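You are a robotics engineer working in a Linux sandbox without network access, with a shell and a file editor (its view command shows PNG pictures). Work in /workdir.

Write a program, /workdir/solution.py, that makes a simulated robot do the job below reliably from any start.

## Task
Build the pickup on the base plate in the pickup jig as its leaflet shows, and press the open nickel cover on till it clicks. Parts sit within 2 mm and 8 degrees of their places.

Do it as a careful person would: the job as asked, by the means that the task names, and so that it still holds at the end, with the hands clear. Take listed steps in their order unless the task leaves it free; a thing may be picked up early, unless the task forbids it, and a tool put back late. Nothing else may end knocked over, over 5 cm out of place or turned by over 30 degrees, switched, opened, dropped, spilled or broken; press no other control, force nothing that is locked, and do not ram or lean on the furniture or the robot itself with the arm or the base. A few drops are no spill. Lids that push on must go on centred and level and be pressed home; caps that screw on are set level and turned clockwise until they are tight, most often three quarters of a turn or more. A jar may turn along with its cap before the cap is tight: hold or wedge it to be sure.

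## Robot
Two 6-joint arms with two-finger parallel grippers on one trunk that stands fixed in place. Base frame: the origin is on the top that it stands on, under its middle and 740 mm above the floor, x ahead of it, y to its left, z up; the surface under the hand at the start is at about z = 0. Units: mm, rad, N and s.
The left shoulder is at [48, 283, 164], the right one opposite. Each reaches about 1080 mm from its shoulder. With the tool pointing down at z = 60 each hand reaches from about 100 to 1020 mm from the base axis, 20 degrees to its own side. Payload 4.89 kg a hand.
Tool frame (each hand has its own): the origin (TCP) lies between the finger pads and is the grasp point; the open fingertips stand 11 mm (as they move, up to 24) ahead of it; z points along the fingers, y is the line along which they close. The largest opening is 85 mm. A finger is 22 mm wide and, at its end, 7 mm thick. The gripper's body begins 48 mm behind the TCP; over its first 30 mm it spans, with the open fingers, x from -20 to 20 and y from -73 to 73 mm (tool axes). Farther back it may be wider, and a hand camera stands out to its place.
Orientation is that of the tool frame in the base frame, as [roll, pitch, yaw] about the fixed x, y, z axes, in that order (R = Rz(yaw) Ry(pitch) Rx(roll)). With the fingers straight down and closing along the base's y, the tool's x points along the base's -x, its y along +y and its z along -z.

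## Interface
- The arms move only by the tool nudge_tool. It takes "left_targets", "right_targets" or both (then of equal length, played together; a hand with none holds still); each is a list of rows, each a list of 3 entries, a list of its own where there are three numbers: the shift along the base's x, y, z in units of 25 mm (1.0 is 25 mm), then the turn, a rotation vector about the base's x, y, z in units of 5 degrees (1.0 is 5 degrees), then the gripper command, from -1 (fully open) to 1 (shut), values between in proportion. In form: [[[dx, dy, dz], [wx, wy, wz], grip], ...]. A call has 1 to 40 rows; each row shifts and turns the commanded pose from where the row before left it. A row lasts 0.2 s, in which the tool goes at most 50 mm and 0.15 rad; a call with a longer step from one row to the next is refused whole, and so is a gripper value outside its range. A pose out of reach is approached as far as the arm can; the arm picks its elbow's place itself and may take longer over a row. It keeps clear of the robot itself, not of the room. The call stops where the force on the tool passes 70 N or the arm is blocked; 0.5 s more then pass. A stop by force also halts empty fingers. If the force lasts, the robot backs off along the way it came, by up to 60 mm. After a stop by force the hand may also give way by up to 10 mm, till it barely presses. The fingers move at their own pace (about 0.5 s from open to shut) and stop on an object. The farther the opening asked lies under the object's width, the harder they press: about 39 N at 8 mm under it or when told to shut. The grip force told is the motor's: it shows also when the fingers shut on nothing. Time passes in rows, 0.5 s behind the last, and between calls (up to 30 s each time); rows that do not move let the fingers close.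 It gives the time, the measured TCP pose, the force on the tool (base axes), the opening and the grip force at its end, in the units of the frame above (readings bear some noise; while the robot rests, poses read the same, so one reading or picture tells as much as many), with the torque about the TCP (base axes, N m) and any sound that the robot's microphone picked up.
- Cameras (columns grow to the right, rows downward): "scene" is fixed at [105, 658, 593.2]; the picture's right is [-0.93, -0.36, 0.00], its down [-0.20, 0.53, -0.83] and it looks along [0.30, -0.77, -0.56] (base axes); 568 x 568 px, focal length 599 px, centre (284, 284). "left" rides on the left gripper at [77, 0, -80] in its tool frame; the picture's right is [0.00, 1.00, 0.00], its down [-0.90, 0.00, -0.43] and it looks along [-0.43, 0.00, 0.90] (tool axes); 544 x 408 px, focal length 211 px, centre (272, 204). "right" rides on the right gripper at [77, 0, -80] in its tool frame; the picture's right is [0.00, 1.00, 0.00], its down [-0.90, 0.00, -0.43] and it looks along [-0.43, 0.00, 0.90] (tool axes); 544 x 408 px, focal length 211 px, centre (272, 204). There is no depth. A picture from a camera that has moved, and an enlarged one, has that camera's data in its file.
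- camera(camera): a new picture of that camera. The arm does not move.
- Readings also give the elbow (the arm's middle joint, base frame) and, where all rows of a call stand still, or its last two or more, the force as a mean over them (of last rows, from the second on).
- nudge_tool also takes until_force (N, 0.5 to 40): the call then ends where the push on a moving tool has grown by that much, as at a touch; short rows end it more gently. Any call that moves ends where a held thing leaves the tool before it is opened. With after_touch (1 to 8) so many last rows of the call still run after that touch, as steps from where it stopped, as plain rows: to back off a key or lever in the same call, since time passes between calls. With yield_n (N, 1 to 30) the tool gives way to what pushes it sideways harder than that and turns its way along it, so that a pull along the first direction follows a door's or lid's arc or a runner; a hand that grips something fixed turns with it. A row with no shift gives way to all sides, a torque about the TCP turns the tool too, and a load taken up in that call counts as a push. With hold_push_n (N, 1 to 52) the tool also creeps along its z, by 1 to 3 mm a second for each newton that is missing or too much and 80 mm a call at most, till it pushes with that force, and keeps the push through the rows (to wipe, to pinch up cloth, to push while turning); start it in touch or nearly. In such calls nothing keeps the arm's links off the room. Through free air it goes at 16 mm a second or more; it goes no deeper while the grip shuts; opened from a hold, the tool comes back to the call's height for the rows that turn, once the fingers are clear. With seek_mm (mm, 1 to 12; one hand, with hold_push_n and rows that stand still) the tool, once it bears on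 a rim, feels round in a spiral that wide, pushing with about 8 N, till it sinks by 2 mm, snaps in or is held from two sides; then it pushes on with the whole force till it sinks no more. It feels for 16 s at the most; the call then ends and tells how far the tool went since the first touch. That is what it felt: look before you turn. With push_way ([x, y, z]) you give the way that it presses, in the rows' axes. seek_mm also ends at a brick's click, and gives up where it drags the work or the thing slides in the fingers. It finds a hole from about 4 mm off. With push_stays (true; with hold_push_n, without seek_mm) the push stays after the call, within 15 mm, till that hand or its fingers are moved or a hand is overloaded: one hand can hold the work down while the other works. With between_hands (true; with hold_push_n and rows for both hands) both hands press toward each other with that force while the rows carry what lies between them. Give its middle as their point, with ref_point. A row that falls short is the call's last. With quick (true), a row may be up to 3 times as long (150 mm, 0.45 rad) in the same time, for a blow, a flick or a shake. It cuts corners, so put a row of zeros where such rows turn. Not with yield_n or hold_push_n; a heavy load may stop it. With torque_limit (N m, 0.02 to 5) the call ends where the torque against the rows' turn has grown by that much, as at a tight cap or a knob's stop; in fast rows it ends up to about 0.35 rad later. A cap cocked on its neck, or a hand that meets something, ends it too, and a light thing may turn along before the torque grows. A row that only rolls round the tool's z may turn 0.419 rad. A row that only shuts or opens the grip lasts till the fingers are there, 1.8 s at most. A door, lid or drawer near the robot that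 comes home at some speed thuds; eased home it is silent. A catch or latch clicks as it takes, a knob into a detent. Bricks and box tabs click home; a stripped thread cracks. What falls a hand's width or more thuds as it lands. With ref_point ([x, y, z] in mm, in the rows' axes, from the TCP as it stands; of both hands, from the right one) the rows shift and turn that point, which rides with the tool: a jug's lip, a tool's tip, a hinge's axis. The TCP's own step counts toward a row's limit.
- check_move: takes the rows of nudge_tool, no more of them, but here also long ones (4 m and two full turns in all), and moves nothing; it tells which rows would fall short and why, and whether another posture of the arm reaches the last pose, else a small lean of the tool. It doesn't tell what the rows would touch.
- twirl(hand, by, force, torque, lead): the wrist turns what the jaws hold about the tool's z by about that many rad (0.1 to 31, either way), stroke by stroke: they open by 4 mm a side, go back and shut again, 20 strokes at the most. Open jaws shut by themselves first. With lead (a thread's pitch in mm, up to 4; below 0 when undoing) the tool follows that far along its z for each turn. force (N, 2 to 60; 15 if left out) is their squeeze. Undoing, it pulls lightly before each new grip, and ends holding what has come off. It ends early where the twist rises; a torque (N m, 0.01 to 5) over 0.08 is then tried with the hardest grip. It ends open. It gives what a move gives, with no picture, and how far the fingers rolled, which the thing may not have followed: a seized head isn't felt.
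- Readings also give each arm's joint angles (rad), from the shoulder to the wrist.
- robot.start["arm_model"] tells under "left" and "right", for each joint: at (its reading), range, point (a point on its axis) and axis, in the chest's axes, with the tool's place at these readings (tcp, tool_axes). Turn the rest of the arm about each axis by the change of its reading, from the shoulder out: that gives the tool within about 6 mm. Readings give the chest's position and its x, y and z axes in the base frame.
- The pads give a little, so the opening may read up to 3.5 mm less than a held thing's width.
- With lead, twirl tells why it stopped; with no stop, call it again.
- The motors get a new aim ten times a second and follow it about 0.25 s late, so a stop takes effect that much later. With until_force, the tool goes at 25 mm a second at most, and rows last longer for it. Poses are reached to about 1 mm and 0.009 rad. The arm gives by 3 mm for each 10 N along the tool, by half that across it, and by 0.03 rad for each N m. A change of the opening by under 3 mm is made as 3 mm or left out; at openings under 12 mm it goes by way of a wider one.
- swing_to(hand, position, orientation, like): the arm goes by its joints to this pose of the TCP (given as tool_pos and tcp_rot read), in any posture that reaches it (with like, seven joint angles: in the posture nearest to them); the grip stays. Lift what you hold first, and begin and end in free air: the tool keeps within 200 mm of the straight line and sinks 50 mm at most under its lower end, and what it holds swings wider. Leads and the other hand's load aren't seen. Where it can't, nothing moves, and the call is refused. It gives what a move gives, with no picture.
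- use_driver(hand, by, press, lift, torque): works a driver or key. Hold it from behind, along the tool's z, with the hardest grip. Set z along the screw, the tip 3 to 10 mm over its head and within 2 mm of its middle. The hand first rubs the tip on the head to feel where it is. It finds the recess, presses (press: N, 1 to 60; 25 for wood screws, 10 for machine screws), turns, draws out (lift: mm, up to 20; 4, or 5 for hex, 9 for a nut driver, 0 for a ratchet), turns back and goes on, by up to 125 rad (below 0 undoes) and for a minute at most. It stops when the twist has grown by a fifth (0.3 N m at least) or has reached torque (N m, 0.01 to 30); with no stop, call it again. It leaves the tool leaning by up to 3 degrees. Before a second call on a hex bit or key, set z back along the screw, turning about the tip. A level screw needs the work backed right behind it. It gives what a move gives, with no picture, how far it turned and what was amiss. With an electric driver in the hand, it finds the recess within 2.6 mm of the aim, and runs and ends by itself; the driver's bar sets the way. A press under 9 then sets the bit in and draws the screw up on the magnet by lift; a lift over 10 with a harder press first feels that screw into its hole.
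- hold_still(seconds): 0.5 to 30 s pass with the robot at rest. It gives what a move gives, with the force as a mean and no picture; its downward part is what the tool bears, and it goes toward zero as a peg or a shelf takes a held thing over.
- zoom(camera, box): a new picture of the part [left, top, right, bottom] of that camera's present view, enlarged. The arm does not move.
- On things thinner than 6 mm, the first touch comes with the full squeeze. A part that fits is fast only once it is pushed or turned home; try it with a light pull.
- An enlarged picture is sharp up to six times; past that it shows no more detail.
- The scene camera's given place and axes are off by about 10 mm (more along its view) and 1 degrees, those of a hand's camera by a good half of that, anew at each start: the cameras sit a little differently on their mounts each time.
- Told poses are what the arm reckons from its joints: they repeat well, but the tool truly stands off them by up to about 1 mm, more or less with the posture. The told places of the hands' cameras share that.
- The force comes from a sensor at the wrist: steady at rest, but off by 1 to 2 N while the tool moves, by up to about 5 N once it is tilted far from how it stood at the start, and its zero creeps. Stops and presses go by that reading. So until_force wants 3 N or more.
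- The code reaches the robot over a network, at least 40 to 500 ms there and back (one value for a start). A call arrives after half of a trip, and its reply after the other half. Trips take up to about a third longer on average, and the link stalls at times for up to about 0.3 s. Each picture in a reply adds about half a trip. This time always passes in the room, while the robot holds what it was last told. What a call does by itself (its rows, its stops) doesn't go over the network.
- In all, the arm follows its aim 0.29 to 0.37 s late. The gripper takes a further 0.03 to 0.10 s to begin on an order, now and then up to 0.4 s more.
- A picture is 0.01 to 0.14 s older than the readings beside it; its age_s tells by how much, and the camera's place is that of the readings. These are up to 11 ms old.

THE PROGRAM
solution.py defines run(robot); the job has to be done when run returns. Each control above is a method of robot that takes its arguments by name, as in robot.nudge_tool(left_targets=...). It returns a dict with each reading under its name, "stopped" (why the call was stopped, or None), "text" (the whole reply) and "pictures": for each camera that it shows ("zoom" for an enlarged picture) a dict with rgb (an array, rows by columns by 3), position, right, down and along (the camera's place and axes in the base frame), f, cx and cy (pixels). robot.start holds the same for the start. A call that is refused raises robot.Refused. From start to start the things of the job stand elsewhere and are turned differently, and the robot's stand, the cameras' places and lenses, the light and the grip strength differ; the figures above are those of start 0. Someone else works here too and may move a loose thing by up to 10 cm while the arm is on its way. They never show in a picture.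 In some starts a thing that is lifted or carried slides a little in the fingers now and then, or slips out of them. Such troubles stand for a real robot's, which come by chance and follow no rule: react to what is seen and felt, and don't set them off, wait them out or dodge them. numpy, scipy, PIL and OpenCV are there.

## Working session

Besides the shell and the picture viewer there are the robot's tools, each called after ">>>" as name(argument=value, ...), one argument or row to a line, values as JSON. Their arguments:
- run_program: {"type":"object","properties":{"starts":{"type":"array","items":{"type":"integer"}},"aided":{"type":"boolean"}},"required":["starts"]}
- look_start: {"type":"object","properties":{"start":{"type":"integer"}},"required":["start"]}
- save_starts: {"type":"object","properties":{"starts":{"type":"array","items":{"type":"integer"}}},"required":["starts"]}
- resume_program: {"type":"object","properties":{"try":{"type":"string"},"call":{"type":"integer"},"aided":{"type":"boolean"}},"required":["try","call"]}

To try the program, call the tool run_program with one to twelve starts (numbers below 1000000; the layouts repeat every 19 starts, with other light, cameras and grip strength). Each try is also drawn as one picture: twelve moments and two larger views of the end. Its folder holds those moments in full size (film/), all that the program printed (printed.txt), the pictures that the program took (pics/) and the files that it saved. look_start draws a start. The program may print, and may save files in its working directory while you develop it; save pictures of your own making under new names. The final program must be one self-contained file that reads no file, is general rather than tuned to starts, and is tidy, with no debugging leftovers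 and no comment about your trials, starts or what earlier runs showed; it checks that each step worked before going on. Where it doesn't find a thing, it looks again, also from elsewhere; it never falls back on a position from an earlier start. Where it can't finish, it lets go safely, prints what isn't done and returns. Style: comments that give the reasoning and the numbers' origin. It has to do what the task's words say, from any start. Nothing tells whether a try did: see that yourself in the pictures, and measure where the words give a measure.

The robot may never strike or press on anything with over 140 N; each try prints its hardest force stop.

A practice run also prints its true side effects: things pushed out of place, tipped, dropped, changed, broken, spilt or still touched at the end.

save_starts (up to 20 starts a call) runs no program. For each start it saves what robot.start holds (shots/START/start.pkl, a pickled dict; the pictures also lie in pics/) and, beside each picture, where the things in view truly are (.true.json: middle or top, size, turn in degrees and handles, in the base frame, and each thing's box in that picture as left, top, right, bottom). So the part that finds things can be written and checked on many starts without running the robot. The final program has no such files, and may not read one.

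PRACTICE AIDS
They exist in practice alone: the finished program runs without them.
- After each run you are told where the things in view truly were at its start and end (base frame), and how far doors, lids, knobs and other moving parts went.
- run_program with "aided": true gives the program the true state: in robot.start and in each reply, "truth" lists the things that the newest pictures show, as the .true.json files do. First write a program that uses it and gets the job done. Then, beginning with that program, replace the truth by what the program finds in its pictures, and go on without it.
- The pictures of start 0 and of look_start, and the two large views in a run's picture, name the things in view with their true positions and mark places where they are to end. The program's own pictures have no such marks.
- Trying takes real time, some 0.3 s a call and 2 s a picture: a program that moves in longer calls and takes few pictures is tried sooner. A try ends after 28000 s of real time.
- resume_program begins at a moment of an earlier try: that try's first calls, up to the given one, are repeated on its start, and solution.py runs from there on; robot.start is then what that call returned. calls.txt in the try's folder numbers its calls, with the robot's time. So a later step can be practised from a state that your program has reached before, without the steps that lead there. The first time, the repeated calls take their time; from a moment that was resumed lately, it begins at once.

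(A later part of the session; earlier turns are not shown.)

```bash
cd /workdir && cat dev/core.py; cat dev/st8.py; cat dev/log.py
```

```text
"""Builds the pickup on the base plate in the pickup jig and clicks its cover on.

The leaflet's order is: bar magnet, a maple spacer on either side of it, black screw coil on the lead's side, cream
slug coil, six pole slugs, open nickel cover.

Pins, holes and cover leave less than 1 mm of play, while the cameras' given places are off by several millimetres.
So one arm does all the work, and first calibrates its hand camera on the base plate. Each part is then found by its
outline, measured again from close by, taken, measured in the fingers, lowered until it touches and checked in its
seat. A part that slips, slides or was moved is looked for anew, and set upright if it fell over.

Units are mm, N and degrees (rad in rotation vectors), in the robot's base frame. A part's frame lies in the middle of
its top face, with x across it, y along it and z up. The sizes of the parts were measured in close-up pictures.
"""
from collections import Counter, namedtuple
from itertools import product

import cv2
import numpy as np
from scipy import ndimage
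from scipy.optimize import least_squares
from scipy.spatial.transform import Rotation

UP = np.array([0.0, 0.0, 1.0])
# From the robot's description: the tool's axes with the fingers down, and the hand camera's place and axes (right,
# down, along, as columns) in the tool frame.
DOWN = np.diag([-1.0, 1.0, -1.0])
CAMERA_AT = np.array([77.0, 0.0, -80.0])
CAMERA_AXES = np.array([[0, -0.9023, -0.431], [1, 0, 0], [0, -0.431, 0.9023]])


class Stuck(Exception):
    """The job cannot go on."""


class Lost(Exception):
    """The part is not where it was thought to be, and has to be looked for again."""


# ---------------------------------------------------------------------------------------------------------------------
# Geometry

class Pose:
    """A place and axes (as columns), with the score of the picture match that gave them."""

    def __init__(self, pos, axes, score=0.0):
        self.pos, self.axes, self.score = np.array(pos, float), axes, float(score)

    def at(self, *offset):
        return self.pos + self.axes @ offset


def best(poses):
    return max(poses, key=lambda pose: pose.score)


def turn(vector):
    return Rotation.from_rotvec(vector).as_matrix()


def turn_vector(matrix):
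    return Rotation.from_matrix(matrix).as_rotvec()


def about_z(degrees):
    return turn(UP * np.radians(degrees))


def tool_axes(yaw, pitch=0.0, roll=0.0):
    """Fingers down, then leaned: a negative pitch turns about the closing line and lifts the camera's side."""
    return about_z(yaw) @ DOWN @ turn(np.radians([roll, -pitch, 0]))


def yaw_of(axes):
    """The turn about the vertical, read from the y axis, which a pitch leaves level."""
    return np.degrees(np.arctan2(-axes[0, 1], axes[1, 1]))


def wrap(degrees, period=360.0):
    return (degrees + period / 2) % period - period / 2


def flat_distance(a, b):
    return np.hypot(a[0] - b[0], a[1] - b[1])


def fingertip(opening):
    """How far the fingertips stand ahead of the TCP: on their 57 mm links they swing from 24 mm (shut) to 11 mm."""
    return 24.0 - 57 + np.sqrt(57 ** 2 - (opening / 2 - 5.5) ** 2)


# ---------------------------------------------------------------------------------------------------------------------
# Camera and arm

class View:
    """A picture with its camera. mount corrects the told camera pose: a shift and a turn, both in its own axes."""

    def __init__(self, picture, mount=np.zeros(6)):
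        self.rgb = np.asarray(picture["rgb"])
        self.f = picture["f"]
        self.centre = np.array([picture["cx"], picture["cy"]]) - 0.5  # array indices are the pixels' middles
        u, _, vt = np.linalg.svd(np.array([picture[k] for k in ("right", "down", "along")], float).T)
        self.told = np.array(picture["position"], float), u @ vt  # the nearest true rotation to the rounded axes
        # The root makes an edge in the shade count about as much as one in the light; the blur takes out the grain.
        self.image = cv2.GaussianBlur(np.sqrt(self.rgb.astype(np.float32) + 8), (0, 0), 0.7)
        self.set_mount(mount)

    def set_mount(self, mount):
        eye, axes = self.told
        self.eye, self.axes = eye + axes @ mount[:3], axes @ turn(mount[3:6])

    def project(self, points):
        q = (points - self.eye) @ self.axes
        return q[..., :2] / np.maximum(q[..., 2:], 1.0) * self.f + self.centre

    def shows(self, points):
        pixels = self.project(points)
        return ((pixels > 3) & (pixels < np.array(self.rgb.shape[1::-1]) - 4)).all(-1)


class Hand:
    """One arm with its gripper and camera, moved by absolute poses."""

    def __init__(self, robot, side):
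        self.robot, self.side = robot, side
        self.base = np.array(robot.start["arm_model"][side]["point"][0][:2], float)  # the first joint's upright axis
        self.lens = robot.start["pictures"][side]
        self.mount = np.zeros(6)
        self.grip, self.loaded = -1.0, False
        self.read(robot.start)
        self.aim, self.aim_axes = self.pos, self.axes  # the commanded pose, from which the rows count

    def read(self, reply):
        self.pos = np.array(reply[self.side + "_tool_pos"], float)
        self.axes = Rotation.from_euler("xyz", reply[self.side + "_tcp_rot"]).as_matrix()
        self.width = reply[self.side + "_gripper_width"]
        self.squeeze = reply[self.side + "_gripper_force"]
        self.stopped = reply.get("stopped") or ""
        self.heard = reply.get("heard") or ""

    def heading(self, pos):
        """The yaw at which the last joint is in the middle of its range. The wrist is offset by 133 mm (arm model)."""
        d = pos[:2] - self.base
        offset = np.arcsin(min(1.0, 133 / np.linalg.norm(d)))
        return np.degrees(np.arctan2(d[1], d[0]) + (offset if self.side == "left" else -offset))

    def keep_off(self, pos, distance):
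        """pos, pushed out to that distance from the arm's base: nearer than 270 mm the elbow is at its stop."""
        d = pos[:2] - self.base
        return np.r_[self.base + d * max(1.0, distance / np.linalg.norm(d)), pos[2]]

    def rows_to(self, start, start_axes, end, end_axes, step):
        """Rows of at most step mm, bent round the arm's base and turning the way that the last joint allows."""
        def unwound(pos, axes):
            return self.heading(pos) + wrap(yaw_of(axes) - self.heading(pos))

        spin = unwound(end, end_axes) - unwound(start, start_axes)
        lean = turn_vector(end_axes @ (about_z(spin) @ start_axes).T)
        radius = min(320.0, *(np.linalg.norm(p[:2] - self.base) for p in (start, end)))
        way = np.array([self.keep_off(p, radius) for p in np.linspace(start, end, 50)])
        along = np.r_[0, np.cumsum(np.linalg.norm(np.diff(way, axis=0), axis=1) + 1e-9)]
        angle = np.hypot(np.radians(spin), np.linalg.norm(lean))
        most = 0.135 * max(1.0, step / 35)  # a played row may turn 0.15 rad; those for check_move may be longer
        shares = np.linspace(0, 1, 1 + int(np.ceil(max(along[-1] / step, angle / most))))
        shifts = np.diff([np.interp(shares * along[-1], along, c) for c in way.T]).T
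        turns = [turn(lean * s) @ about_z(spin * s) for s in shares]
        return [[(shift / 25).tolist(), (np.degrees(turn_vector(b @ a.T)) / 5).tolist(), self.grip]
                for shift, a, b in zip(shifts, turns, turns[1:])]

    def play(self, rows, **options):
        """Plays the rows, 40 to a call, and one at rest behind them in which the arm or the fingers catch up."""
        rows = rows + [[[0, 0, 0], [0, 0, 0], self.grip]]
        for k in range(0, len(rows), 40):
            self.read(self.robot.nudge_tool(**{self.side + "_targets": rows[k:k + 40]}, **options))
            if self.stopped:
                break

    def move(self, pos, axes=None, step=35.0, **options):
        """Goes to the pose, and tells whether it got there."""
        pos = np.array(pos, float)
        axes = self.aim_axes if axes is None else axes
        self.play(self.rows_to(self.aim, self.aim_axes, pos, axes, step), **options)
        # The commanded pose is not told, and a stop resets it. The arm follows it in steps of about 1 mm and 0.009 rad,
        # so it lies within half a step of the measured pose; taking 0.8 of the gap keeps errors from adding up.
        self.aim = self.pos + 0.8 * np.clip(pos - self.pos, -0.55, 0.55)
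        self.aim_axes = turn(0.8 * np.clip(turn_vector(axes @ self.axes.T), -0.005, 0.005)) @ self.axes
        # Emptied fingers stop squeezing, or meet each other: the thinnest part is 4 mm wide.
        if self.loaded and (self.squeeze < 3 or self.width < 2 or "left the tool" in self.stopped):
            raise Lost("the part slipped out of the fingers")
        return not self.stopped and np.linalg.norm(pos - self.pos) < 3

    def reaches(self, *poses):
        starts = ((self.aim, self.aim_axes),) + poses
        rows = [row for a, b in zip(starts, poses) for row in self.rows_to(*a, *b, 80.0)]
        return "fall short" not in self.robot.check_move(**{self.side + "_targets": rows})["text"]

    def open_to(self, width):
        self.grip = float(np.clip(1 - width / 42.5, -1, 1))  # -1 is 85 mm, 1 is shut
        self.play([])

    def overlook(self, point, eye):
        """Brings the camera to eye with the fingers pointing at point, which then shows clear of them."""
        point = np.asarray(point, float)
        eye = self.keep_off(np.asarray(eye, float), 280.0)
        axes = turn(np.cross(-UP, (point - eye) / np.linalg.norm(point - eye))) @ DOWN
        self.move(eye - axes @ CAMERA_AT, axes)

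    def picture(self):
        return View(self.robot.camera(camera=self.side)["pictures"][self.side], self.mount)

    def look(self, point, span):
        """An enlarged picture, span mm wide, round the point. More than six times would show no more."""
        axes = self.axes @ CAMERA_AXES
        eye = self.pos + self.axes @ CAMERA_AT + axes @ self.mount[:3]
        q = (axes @ turn(self.mount[3:])).T @ (np.asarray(point) - eye)
        size = np.array(self.lens["rgb"].shape[1::-1], float)
        half = size * np.clip(span * self.lens["f"] / q[2] / size[0], 1 / 6, 1) / 2
        middle = np.clip(q[:2] / q[2] * self.lens["f"] + size / 2, half, size - half)
        reply = self.robot.zoom(camera=self.side, box=[*(middle - half), *(middle + half)])
        return View(reply["pictures"]["zoom"], self.mount)
# cover: aim (coils' middle) against plate before the coils, seated cover, misses
exec(open('/workdir/dev/off.py').read())
import re
P=lambda l:np.array([float(x) for x in re.search(r'fit P\((\S+) (\S+) \S+ y(\S+)',l).groups()])
A=[]
for d in sorted(sum((glob.glob('/workdir/runs/%s_*'%p) for p in ('036','037','038','039','040','049','050')),[])):
    R=Run(d.split('/')[-1]); L=R.log; st=[e for e in R.ev if e[0]=='state']
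    idx=[i for i,l in enumerate(L) if 'line_up [cover' in l]
    seat=[P(l) for l in L[idx[-1]:] if 'match cover' in l and 'fit' in l]
    if not seat: continue
    seat=seat[0]
    for i in idx:
        n=int(L[i].split()[0]); s=[e for e in st if e[1]<=n][-1][2]
        cc=P([l for l in L[:i] if 'match cream coil' in l and 'fit' in l][-1]); bc=P([l for l in L[:i] if 'match black coil' in l and 'fit' in l][-1])
        t0=np.array([float(x) for x in re.search(r' at \[(\S+) (\S+)',L[i]).groups()]); t1=np.array([float(x) for x in re.search(r' at \[(\S+) (\S+)',L[i+1]).groups()])
        left=float(re.search(r'-> (\S+)',L[i+1])[1]); mid=(cc+bc)/2
        A.append((left,*(seat-mid)[:2],(seat[2]-mid[2]+90)%180-90,bc[0]-cc[0],bc[1]-cc[1],*(t1-t0),int(d.split('start')[1])))
A=np.array(A); ok=A[:,0]<8
print('left, seat-aim x y yaw, coil gap x y, tool drift x y')
print('ok',ok.sum(),A[ok].mean(0),A[ok].std(0)); print(A[~ok]); print(A[np.isin(A[:,-1],(130,135,154,156))])


# ---------------- dev logger (not part of the final program) ----------------
import pickle, functools, time, traceback
np.set_printoptions(precision=2, suppress=True, linewidth=220)
EV = []; ST = dict(n=0, depth=0, quiet=0, t=0, truth=None)
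def _s(x):
    if isinstance(x, Pose):
        return 'P(%.2f %.2f %.2f y%.1f t%.1f s%.2f)' % (*x.pos, yaw_of(x.axes), np.degrees(np.arccos(min(1, abs(x.axes[2, 2])))), x.score)
    if isinstance(x, Step): return '%s%s' % (x.kind, x.place[:2])
    if isinstance(x, dict): return ''
    if isinstance(x, Grip): return 'G(%d,%d,%.0f)' % (x.twist, x.pitch, x.offset)
    if isinstance(x, View): return 'V%d' % x.n
    if isinstance(x, np.ndarray) and x.shape == (3, 3): return 'R(y%.1f t%.1f)' % (yaw_of(x), np.degrees(np.arccos(min(1, abs(x[2, 2])))))
    if isinstance(x, (list, tuple, np.ndarray)): return '[' + ' '.join(_s(a) for a in list(x)[:8]) + ']'
    if isinstance(x, (float, np.floating)): return '%.2f' % x
    if hasattr(x, '__dict__'): return type(x).__name__
    return str(x)
LINES = ['   0 begin']
def say(*a): LINES.append('%4d %s%s' % (ST['n'], ' ' * ST['depth'], ' '.join(map(str, a))))
class Spy:
    def __init__(s, r): s.r = r; s.start = r.start; s.Refused = r.Refused
    def __getattr__(s, k):
        def f(**kw):
            j = ST.get('job')
            if j and j.hand and j.wood is not None:
                P = lambda p: p and (p.pos.tolist(), p.axes.tolist())
                EV.append(('state', ST['n'], dict(side=j.hand.side, mount=j.hand.mount.tolist(), plate=P(j.plate), coil=P(j.coil), held=P(j.held), todo=[STEPS.index(t) for t in j.to_do],
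                           wood=j.wood.tolist(), grip=j.hand.grip, last=None if j.last_seen is None else j.last_seen.tolist(), lens=j.hand.lens['f'])))
            ST['n'] += 1; r = getattr(s.r, k)(**kw); ST['t'] = r.get('time', ST['t'])
            if r.get('heard') or (r.get('stopped') and 'until_force' not in kw) or 'left the tool' in str(r.get('stopped')): say('!!', r.get('heard'), r.get('stopped'))
            if k == 'check_move' and 'fall short' in r['text']: say('!!', r['text'][:200])
            if r.get('truth'): EV.append(('truth', ST['n'], r['truth']))
            return r
        return f
_vi = View.__init__
def _init(s, picture, mount=np.zeros(6)):
    _vi(s, picture, mount); s.n = ST['n']; h = ST['job'].hand
    EV.append(('view', s.n, dict({k: v for k, v in picture.items() if k != 'rgb'}, mount=np.array(mount), tool=h and (h.pos, h.axes, h.width))))
View.__init__ = _init
def wrapm(cls, name, pre=False, quiet=False, state=False):
    f = getattr(cls, name)
    def g(s, *a, **k):
        if pre: say('>', name, _s(a), 't=%d' % ST['t'])
        ST['depth'] += 1; ST['quiet'] += quiet
        try: r = f(s, *a, **k)
        except Exception as e:
            if pre: say('X', name, repr(e))
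            raise
        finally: ST['depth'] -= 1; ST['quiet'] -= quiet
        h = s if cls is Hand else s.hand
        if not ST['quiet'] and (not pre or r is not None):
            say(name, '' if pre else _s(a), '->', _s(r), *(['at', _s(h.pos), 'F', _s(h.force), 'w', h.width, 'q', h.squeeze, 'STOP' * bool(h.stopped)] if state else []))
        return r
    setattr(cls, name, g)
for n, o in dict(attempt='p', take='p', put='p', calibrate='q', find_jig='q', survey='pq', candidates='q', confirm='q', lower='s', insert='', press='p', check_hold='', seated='',
                 set_down='p', turn_over='p', free_spots='q', park='p', grasp='p', line_up='s', tie_to_fingers='q', let_go='p', inspect='p', release='p').items():
    if hasattr(Job, n): wrapm(Job, n, 'p' in o, 'q' in o, 's' in o)
wrapm(Hand, 'open_to', state=True)
_hr = Hand.read
def _read(s, reply): _hr(s, reply); s.force = np.array(reply[s.side + '_wrist_force'])
Hand.read = _read
_match, _fit = match, fit
def match(views, kind, centre, *a, **k):
    r = _match(views, kind, centre, *a, **k)
    ST['best'] = max(ST.get('best', 0), r[0].score)
    if not ST['quiet']: ST['m'] = 'match %s d%s s%.2f' % (kind, _s(r[0].pos - centre), r[0].score); say(ST['m'])
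    return r
def fit(views, kind, pose, *a, **k):
    r = _fit(views, kind, pose, *a, **k); EV.append(('fit', [v.n for v in views], kind, r.pos, r.axes, r.score))
    if not ST['quiet']:
        if LINES[-1].endswith(ST.get('m', '#')): LINES[-1] += ' fit ' + _s(r)
        else: say('fit', kind, _s(r))
    return r
_cf = Job.confirm
def _confirm(s, *a):
    ST['best'] = 0; k = len(EV); r = _cf(s, *a); f = [e for e in EV[k:] if e[0] == 'fit' and len(e[1]) == 2][0]
    EV[k:] = [e for e in EV[k:] if e[0] != 'fit'] + [f, ('confirm', f[1], a[0], a[1].pos, a[1].axes, a[2], bool(r))]
    LINES[-1] += ' m%.2f ' % ST['best'] + _s(Pose(*f[3:])); return r
Job.confirm = _confirm
_tf = Job.tie_to_fingers
def _tie(s):
    p = s.plate.pos.copy(); k = len(EV); r = _tf(s); F = sorted((e for e in EV[k:] if e[0] == 'fit'), key=lambda e: -e[5])
    EV[k:] = [e for e in EV[k:] if e[0] != 'fit'] + F[:1]; LINES[-1] += ' d%s s%.2f' % (_s(s.plate.pos - p), F[0][5]); return r
Job.tie_to_fingers = _tie
_cal = Job.calibrate
def _calib(s):
    r = _cal(s); LINES[-1] += ' s%.2f' % s.plate.score; return r
Job.calibrate = _calib
_ji = Job.__init__
def _jinit(s, robot): _ji(s, robot); ST['job'] = s
Job.__init__ = _jinit
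_run = run
def run(robot):
    import builtins, io, contextlib
    out = io.StringIO()
    try:
        with contextlib.redirect_stdout(out): _run(Spy(robot))
    except Exception: out.write(traceback.format_exc())
    j = ST['job']; say('END t=%d' % ST['t'], out.getvalue(), 'mount', j.hand and j.hand.mount * [1, 1, 1, 1e3, 1e3, 1e3], _s(j.plate))
    open('log.txt', 'w').write('\n'.join(LINES) + '\n'); pickle.dump(EV, open('ev.pkl', 'wb'))
    print(out.getvalue()[-1500:], 'calls', ST['n'], 't', ST['t'], 'retries', sum(' X ' in l for l in LINES))
```

```bash
cd /workdir && sed -i 's/    seat=\[P(l) for l in L\[idx/    if not idx: continue\n    seat=[P(l) for l in L[idx/' dev/st8.py && python dev/st8.py 2>&1 | tail -40; cat dev/vis.py | sed -n 1,140p
```

```text
left, seat-aim x y yaw, coil gap x y, tool drift x y
ok 73 [  2.8    0.01  -0.01   0.06  18.38   0.02   0.06  -0.06 116.07] [ 0.58  0.41  0.34  0.21  0.37  0.43  0.31  0.29 30.89]
[[ 16.32  -1.73  -0.66  -0.3   18.25  -0.16  -0.1   -0.1  109.  ]
 [ 16.29  -1.7   -0.8   -0.3   18.16  -0.18   0.1   -0.1  109.  ]
 [ 16.16  -1.44  -0.6   -0.3   18.07  -0.25   0.3    0.   109.  ]
 [ 16.22  -1.46  -0.28  -0.25  18.14  -0.33   0.8   -0.1  109.  ]
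 [ 15.59  -0.53  -0.14  -0.85  18.41  -0.04  -0.3    0.1  120.  ]
 [ 16.37  -0.29  -0.27  -0.55  18.75   0.02   0.6    0.6  120.  ]
 [ 16.37  -0.    -0.11   0.15  18.81  -0.38   0.8    0.2  129.  ]
 [ 15.76  -0.54   0.4    0.1   19.09   0.93   0.5    0.5  136.  ]
 [ 16.03  -0.14  -0.13   0.25  18.76   0.91  -0.2   -0.2  144.  ]
 [ 14.4   -0.12   0.28   0.35  18.59  -0.38  -0.2    0.4  147.  ]
 [ 16.82   0.85  -0.62  -0.15  19.12  -0.13  -0.3   -0.6  138.  ]]
[[  2.64  -0.2   -0.03  -0.35  18.14  -0.13   0.3    0.3  130.  ]
 [  6.41   0.2    0.56   0.45  18.62   0.22   0.2   -0.5  135.  ]
 [  2.98  -0.06  -0.03   0.1   18.18   0.02   0.2    0.1  154.  ]
 [  2.78   0.18   0.24   0.3   17.98   0.05  -0.5    0.   156.  ]]


# ---------------------------------------------------------------------------------------------------------------------
# What the things look like. Their metal mirrors the room, so they are told by their edges rather than their colour.
# A shape is an array with a row for each point on an edge: its place, then the edge's direction there.

POLES = np.arange(-25.0, 26.0, 10.0)  # six poles along a coil, 10 mm apart
LYING = turn([np.pi / 2, 0, 0])


def line(a, b, count, trim=0.5):
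    a, b = np.array(a, float), np.array(b, float)
    way = (b - a) / np.linalg.norm(b - a)
    return np.c_[np.linspace(a + trim * way, b - trim * way, count), np.tile(way, (count, 1))]


def arc(centre, radius, count, start=0.0, end=2 * np.pi):
    a = start + (np.arange(count) + 0.5) / count * (end - start)
    flat = np.zeros(count)
    return np.c_[np.c_[np.cos(a), np.sin(a), flat] * radius + centre, -np.sin(a), np.cos(a), flat]


def outline(a, b, radius, counts, z=0.0):
    """A rounded rectangle of half sizes a and b; counts are the points on an end, a side and a corner."""
    across, along, corner = counts
    edges = []
    for k, (i, j) in enumerate(((1, 1), (-1, 1), (-1, -1), (1, -1))):
        edges.append(arc([i * (a - radius), j * (b - radius), z], radius, corner, k * np.pi / 2, (k + 1) * np.pi / 2))
    for s in (1, -1):
        edges.append(line([s * a, -s * b, z], [s * a, s * b, z], along, radius + 0.6))
        edges.append(line([s * a, s * b, z], [-s * a, s * b, z], across, radius + 0.6))
    return np.vstack(edges)


def flanks(centre, radius, low, high, eye, count):
    """The two sides of an upright cylinder as they show from eye."""
    way = np.array([eye[1] - centre[1], centre[0] - eye[0]])
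    way *= radius / max(np.linalg.norm(way), 1e-9)
    return np.vstack([line([*(centre + way), low], [*(centre + way), high], count),
                      line([*(centre - way), high], [*(centre - way), low], count)])


def placed(edges, pos, axes):
    return np.c_[edges[:, :3] @ axes.T + pos, edges[:, 3:] @ axes.T]


def plate_edges(eye):
    """The base plate, 41.2 x 72.8 mm, and the four pins that take the coils."""
    pins = [flanks(np.array([a * 9.0, b * 30.5]), 1.17, 1.2, 9.3, eye, 10) for a in (-1, 1) for b in (-1, 1)]
    return np.vstack([outline(20.58, 36.38, 0.4, (20, 36, 0))] + pins)


def coil_edges(pole=0.0, lift=0.0):
    """A coil's flange, 17.7 x 68 mm, with its pin holes and, given their radius, its screw heads or slug holes."""
    poles = [arc([0, y, lift], pole, 14) for y in POLES if pole]
    pin_holes = [arc([0, y, 0], 1.56, 8) for y in (-30.5, 30.5)]
    return np.vstack([outline(8.86, 34.0, 8.2, (1, 20, 6))] + poles + pin_holes)


def tipped_coil_edges(eye):
    """A coil on its side: the upper rims of its two 1.4 mm flanges, and the winding's ends between them."""
    rim = np.array([edge for edge in outline(8.86, 34.0, 8.2, (1, 10, 3)) if edge[0] > 1])
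    flanges = [placed(rim, [u, 0, -8.86], turn([0, -np.pi / 2, 0])) for u in (-5.5, -4.1, 4.1, 5.5)]
    return np.vstack(flanges + [line([-4, v, -8.86], [4, v, -8.86], 12) for v in (-33.3, 33.3)])


def cover_edges(window):
    """The cover's rim, 41.3 x 73 mm, and its opening, which lies at the bottom when the cover is overturned."""
    return np.r_[outline(20.67, 36.5, 4.1, (14, 24, 3)), outline(15.67, 32.35, 2.0, (14, 24, 2), window)]


def slug_edges(eye):
    """A slug, 4.9 x 14 mm with 0.8 mm chamfers, about its middle: the ends and sides that show from eye."""
    near, side = np.copysign(1.0, eye[2]), np.arctan2(eye[1], eye[0])
    end_on = abs(eye[2]) / np.linalg.norm(eye)
    end = [arc([0, 0, 7 * near], 1.6, 14), arc([0, 0, 6.2 * near], 2.44, 14)]
    sides = [flanks(np.zeros(2), 2.44, -6.2, 6.2, eye, 12), arc([0, 0, -6.2 * near], 2.44, 8, side - 1.1, side + 1.1)]
    if end_on > 0.6:
        return np.vstack(end if end_on > 0.99 else end + sides)
    return np.vstack(sides + [arc([0, 0, 7 * near], 1.6, 6, side + 1.9, side + 4.4),
                              arc([0, 0, 6.2 * near], 2.44, 6, side - 1.0, side + 1.0),
                              arc([0, 0, -7 * near], 1.6, 6, side - 1.2, side + 1.2)])


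def standing_slug_edges(eye):
    return slug_edges(eye + 7 * UP) - [0, 0, 7, 0, 0, 0]


def finger_edges(eye):
    """The camera-side faces of both fingers, 22 mm wide and 20 mm open, from the middle between their tips."""
    edges = [line([11, s * y, 8], [11, s * y, 35], 14) for s in (-1, 1) for y in (11.6, 16.6)]
    return np.vstack(edges + [line([11, s * 11.6, z], [11, s * 16.6, z], 8) for s in (-1, 1) for z in (4.0, 37.5)])


# Each shape as a function of the camera's place in the thing's frame.
EDGES = {
    # The jig's board, 80 x 127 mm and 14 mm under the plate's top, with the plate in its middle.
    "jig": lambda eye: np.r_[outline(40.0, 63.5, 1.0, (14, 22, 0), -14.0), outline(20.58, 36.38, 0.4, (8, 14, 0))],
    "plate": plate_edges,
    "plate's free half": lambda eye: np.array([edge for edge in plate_edges(eye) if edge[0] < -2]),
    "fingers": finger_edges,
    "magnet": lambda eye: outline(6.25, 31.0, 0.2, (10, 20, 0)),
    "spacer": lambda eye: outline(4.04, 27.0, 0.2, (10, 20, 0)),
    "black coil": lambda eye: coil_edges(2.83, 0.4),
    "cream coil": lambda eye: coil_edges(2.68, 0.0),
    "cover": lambda eye: cover_edges(0.0),
    "slug": standing_slug_edges,
    "held slug": lambda eye: np.array([edge for edge in standing_slug_edges(eye) if not -9 < edge[2] < 0]),
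    "slug top": lambda eye: np.r_[arc([0, 0, 0], 1.6, 14), arc([0, 0, -0.8], 2.44, 14)],
    # The ways in which a fallen part can come to lie.
    "tumbled slug": lambda eye: placed(slug_edges(eye @ LYING), 0, LYING),
    "tipped magnet": lambda eye: outline(2.0, 31.0, 0.2, (8, 20, 0)),
    "tipped spacer": lambda eye: outline(2.0, 27.0, 0.2, (8, 20, 0)),
    "tipped coil": tipped_coil_edges,
    "tipped cover": lambda eye: outline(8.55, 35.7, 0.2, (12, 24, 0)),
    "overturned coil": lambda eye: coil_edges(),
    "overturned cover": lambda eye: cover_edges(-16.5),
}


# ---------------------------------------------------------------------------------------------------------------------
# Finding shapes in pictures: match searches coarsely, fit then settles on the edges to a fraction of a pixel.

def flatten(view, centre, half, cell):
    """The picture redrawn on a level grid round centre, as if seen from straight above: grid, image, what shows."""
    ticks = [np.arange(-n, n + 1) * cell for n in np.ceil(np.broadcast_to(half, 2) / cell).astype(int)]
    grid = np.stack(np.meshgrid(*ticks, [0.0], indexing="ij"), -1)[:, :, 0] + centre
    pixels = view.project(grid).astype(np.float32)
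    coarser = cell * view.f / max((centre - view.eye) @ view.axes[:, 2], 50.0)  # pixels to a cell; blur against alias
    image = cv2.GaussianBlur(view.image, (0, 0), 0.4 * coarser) if coarser > 1.4 else view.image
    flat = cv2.remap(image, pixels[..., 0], pixels[..., 1], cv2.INTER_LINEAR, borderMode=cv2.BORDER_REPLICATE)
    return grid, flat, view.shows(grid)


def directions(flat, faint=0.15):
    """Edge directions as doubled angles, so light on dark equals dark on light; of length 1 once well over faint."""
    gx, gy = cv2.Sobel(flat, -1, 0, 1, scale=1 / 8), cv2.Sobel(flat, -1, 1, 0, scale=1 / 8)
    field = np.dstack([(gx * gx - gy * gy).sum(2), (2 * gx * gy).sum(2)])
    return field / (np.linalg.norm(field, axis=2, keepdims=True) + np.float32(faint ** 2))
```

```bash
cd /workdir && cat dev/core.py dev/vis.py dev/job.py > solution.py && python -c "import solution" && (python -m pyflakes solution.py || true) && awk 'length>120' solution.py | wc -l && md5sum solution.py && cp solution.py dev/final_candidate_1.py; sed -n 140,268p dev/vis.py
```

```text
0
03a62b692f82627e165a303f24929209  solution.py


def match(views, kind, centre, half, turns, cell, count=1):
    """The count best poses within half of centre, at its height. The score is 1 where all edges run as the shape's."""
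    centre = np.asarray(centre, float)
    rim = int(np.ceil((20 if "slug" in kind else 90 if kind == "jig" else 48) / cell))  # the shape's reach, in cells
    scores = 0
    for view in views:
        grid, flat, shown = flatten(view, centre, np.add(half, rim * cell), cell)
        field = directions(flat) * shown[..., None]
        maps = []
        for axes in turns:
            # Points above or below the grid are cast onto it along their lines of sight.
            edges = placed(EDGES[kind](axes.T @ (view.eye - centre)), centre, axes)
            a, b = (view.eye + (p - view.eye) * (centre[2] - view.eye[2]) / (p[:, 2:] - view.eye[2]) - centre
                    for p in (edges[:, :3], edges[:, :3] + 0.05 * edges[:, 3:]))
            along = (b - a)[:, :2] @ [1, 1j]
            doubled = -(along / (np.abs(along) + 1e-12)) ** 2 / len(along)
            stamp = np.zeros((2 * rim + 1, 2 * rim + 1, 2), np.float32)
            cells = np.clip(np.round(a[:, :2] / cell).astype(int) + rim, 0, 2 * rim)
            np.add.at(stamp, tuple(cells.T), np.c_[doubled.real, doubled.imag])
            maps.append(cv2.matchTemplate(field, stamp, cv2.TM_CCORR))
        scores = scores + np.array(maps) / len(views)
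    peaks, which = scores.max(0), scores.argmax(0)
    found = []
    for _ in range(count):
        i, j = np.unravel_index(peaks.argmax(), peaks.shape)
        found.append(Pose(grid[i + rim, j + rim], turns[which[i, j]], peaks[i, j]))
        cv2.circle(peaks, (int(j), int(i)), int(10 / cell), -1.0, -1)  # within 10 mm it would be the same thing again
    return found


def nearest_edges(view, pixels, normals, reach):
    """For each pixel: how far along its normal the likeliest edge within reach lies, and a weight from 0 to 1."""
    steps = np.arange(-reach - 2, reach + 2.01, 0.5)
    along = np.c_[-normals[:, 1], normals[:, 0]]
    profile = 0
    for side in (-1.5, 0, 1.5):  # three cuts side by side average the grain out
        at = (pixels[:, None] + steps[:, None] * normals[:, None] + side * along[:, None]).astype(np.float32)
        profile = profile + cv2.remap(view.image, at[..., 0], at[..., 1], cv2.INTER_LINEAR,
                                      borderMode=cv2.BORDER_REPLICATE) / 3
    slope, steps = np.linalg.norm(profile[:, 2:] - profile[:, :-2], axis=2), steps[1:-1]
    middle = slope[:, 1:-1]
    peaks = (middle >= slope[:, :-2]) & (middle > slope[:, 2:])
    merit = peaks * np.sqrt(middle) * np.exp(-0.5 * (steps[1:-1] / reach) ** 2)  # strong and near
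    chosen, rows = merit.argmax(1) + 1, np.arange(len(pixels))
    a, b, c = (slope[rows, chosen + k] for k in (-1, 0, 1))
    offsets = steps[chosen] + 0.25 * (a - c) / np.minimum(a - 2 * b + c, -1e-6)  # the top of a parabola through them
    return offsets, np.clip((b - 0.12) / 0.3, 0, 1) * (merit.max(1) > 0)  # grain alone gives slopes of about 0.1


def adjust(model, spread, views, reaches):
    """The x with which the edges model(x, view) lie on those of the pictures, and the share that lies within a pixel.

    spread is how far each entry of x is expected to be off (0 holds it). There is a round for each of the reaches.
    """
    spread = np.array(spread, float)
    free = np.flatnonzero(spread)
    x = np.zeros(len(spread))
    for reach in reaches:
        slopes, offsets, weights = [], [], []
        for view in views:
            edges = model(x, view)
            pixels = view.project(edges[:, :3])
            along = view.project(edges[:, :3] + 0.05 * edges[:, 3:]) - pixels
            normals = np.c_[along[:, 1], -along[:, 0]] / (np.linalg.norm(along, axis=1, keepdims=True) + 1e-12)
            shown = view.shows(edges[:, :3])
            offset, weight = nearest_edges(view, pixels, normals, reach)
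            nudged = [view.project(model(x + 1e-3 * spread * (np.arange(len(x)) == i), view)[:, :3]) for i in free]
            slopes.append((1e3 * ((np.array(nudged) - pixels) * normals).sum(2)).T[shown])
            offsets.append(offset[shown])
            weights.append(weight[shown])
        slopes, offsets, weights = np.vstack(slopes), np.concatenate(offsets), np.concatenate(weights)
        step = np.zeros(len(free))
        for _ in range(8):  # reweighted least squares: the edges of shadows and reflections drop out
            w = weights / (1 + ((offsets - slopes @ step) / max(0.5, reach / 4)) ** 2) ** 2
            step = np.linalg.solve((slopes.T * w) @ slopes + np.eye(len(free)),
                                   (slopes.T * w) @ offsets - x[free] / spread[free])
        x[free] += step * spread[free]
    agree = (np.abs(offsets - slopes @ step) < 1.0) * weights
    return x, agree.sum() / max(len(agree), 20)


def fit(views, kind, pose, spread, reaches=(5, 3, 2, 2)):
    """Refines a pose. spread: its expected errors along the base's axes (mm), then about its own (rad)."""
    shapes = {view: EDGES[kind](pose.axes.T @ (view.eye - pose.pos)) for view in views}

    def moved(x):
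        return pose.pos + x[:3], pose.axes @ turn(x[3:])

    x, quality = adjust(lambda x, view: placed(shapes[view], *moved(x)), spread, views, reaches)
    return Pose(*moved(x), quality)


def triangulate(views, kind, pose):
    """The pose where the lines of sight of two views pass each other.

    The told arm poses are off by up to 1 mm, so the lines miss; the second camera is shifted to make them meet.
    """
    alone = [best(fit([view], kind, Pose(pose.at(u, v, 0), pose.axes), [1, 1, 0, 0, 0, 0.03], (3, 2, 2))
                  for u in (0, -1, 1) for v in (0, -1, 1)) for view in views]
    rays = [(view.eye - part.pos) / (view.eye - part.pos)[2] for view, part in zip(views, alone)]
    apart, parallax = alone[1].pos - alone[0].pos, rays[0] - rays[1]
    higher = apart @ parallax / (parallax @ parallax + 1e-3)
    views[1].eye = views[1].eye - (apart - higher * parallax)
    return Pose(alone[0].pos + higher * rays[0], alone[0].axes)


def glints(view, centre, half):
    """Spots under 7 mm across that stand out in blue, as steel does on wood: from afar a slug has hardly an outline."""
    grid, flat, shown = flatten(view, centre, half, 0.5)
    blue = ndimage.gaussian_filter(flat[..., 2], 1.5)
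    shine = blue / ndimage.grey_opening(blue, 15)
    return grid[shown & (shine > 1.12) & (shine == ndimage.maximum_filter(shine, 21))]


def colours(view, points):
    pixels = view.project(np.asarray(points, float)).astype(np.float32)[None]
    return cv2.remap(view.image, pixels[..., 0], pixels[..., 1], cv2.INTER_LINEAR,
                     borderMode=cv2.BORDER_REPLICATE)[0] ** 2 - 8


def colour(view, points):
    return np.median(colours(view, points), axis=0)


def blueness(rgb):
    """Blue over red. Only ratios of it are used, since the cameras' colour casts differ."""
    return (rgb[..., 2] + 5) / (rgb[..., 0] + 5)
python3.13: No module named pyflakes
```

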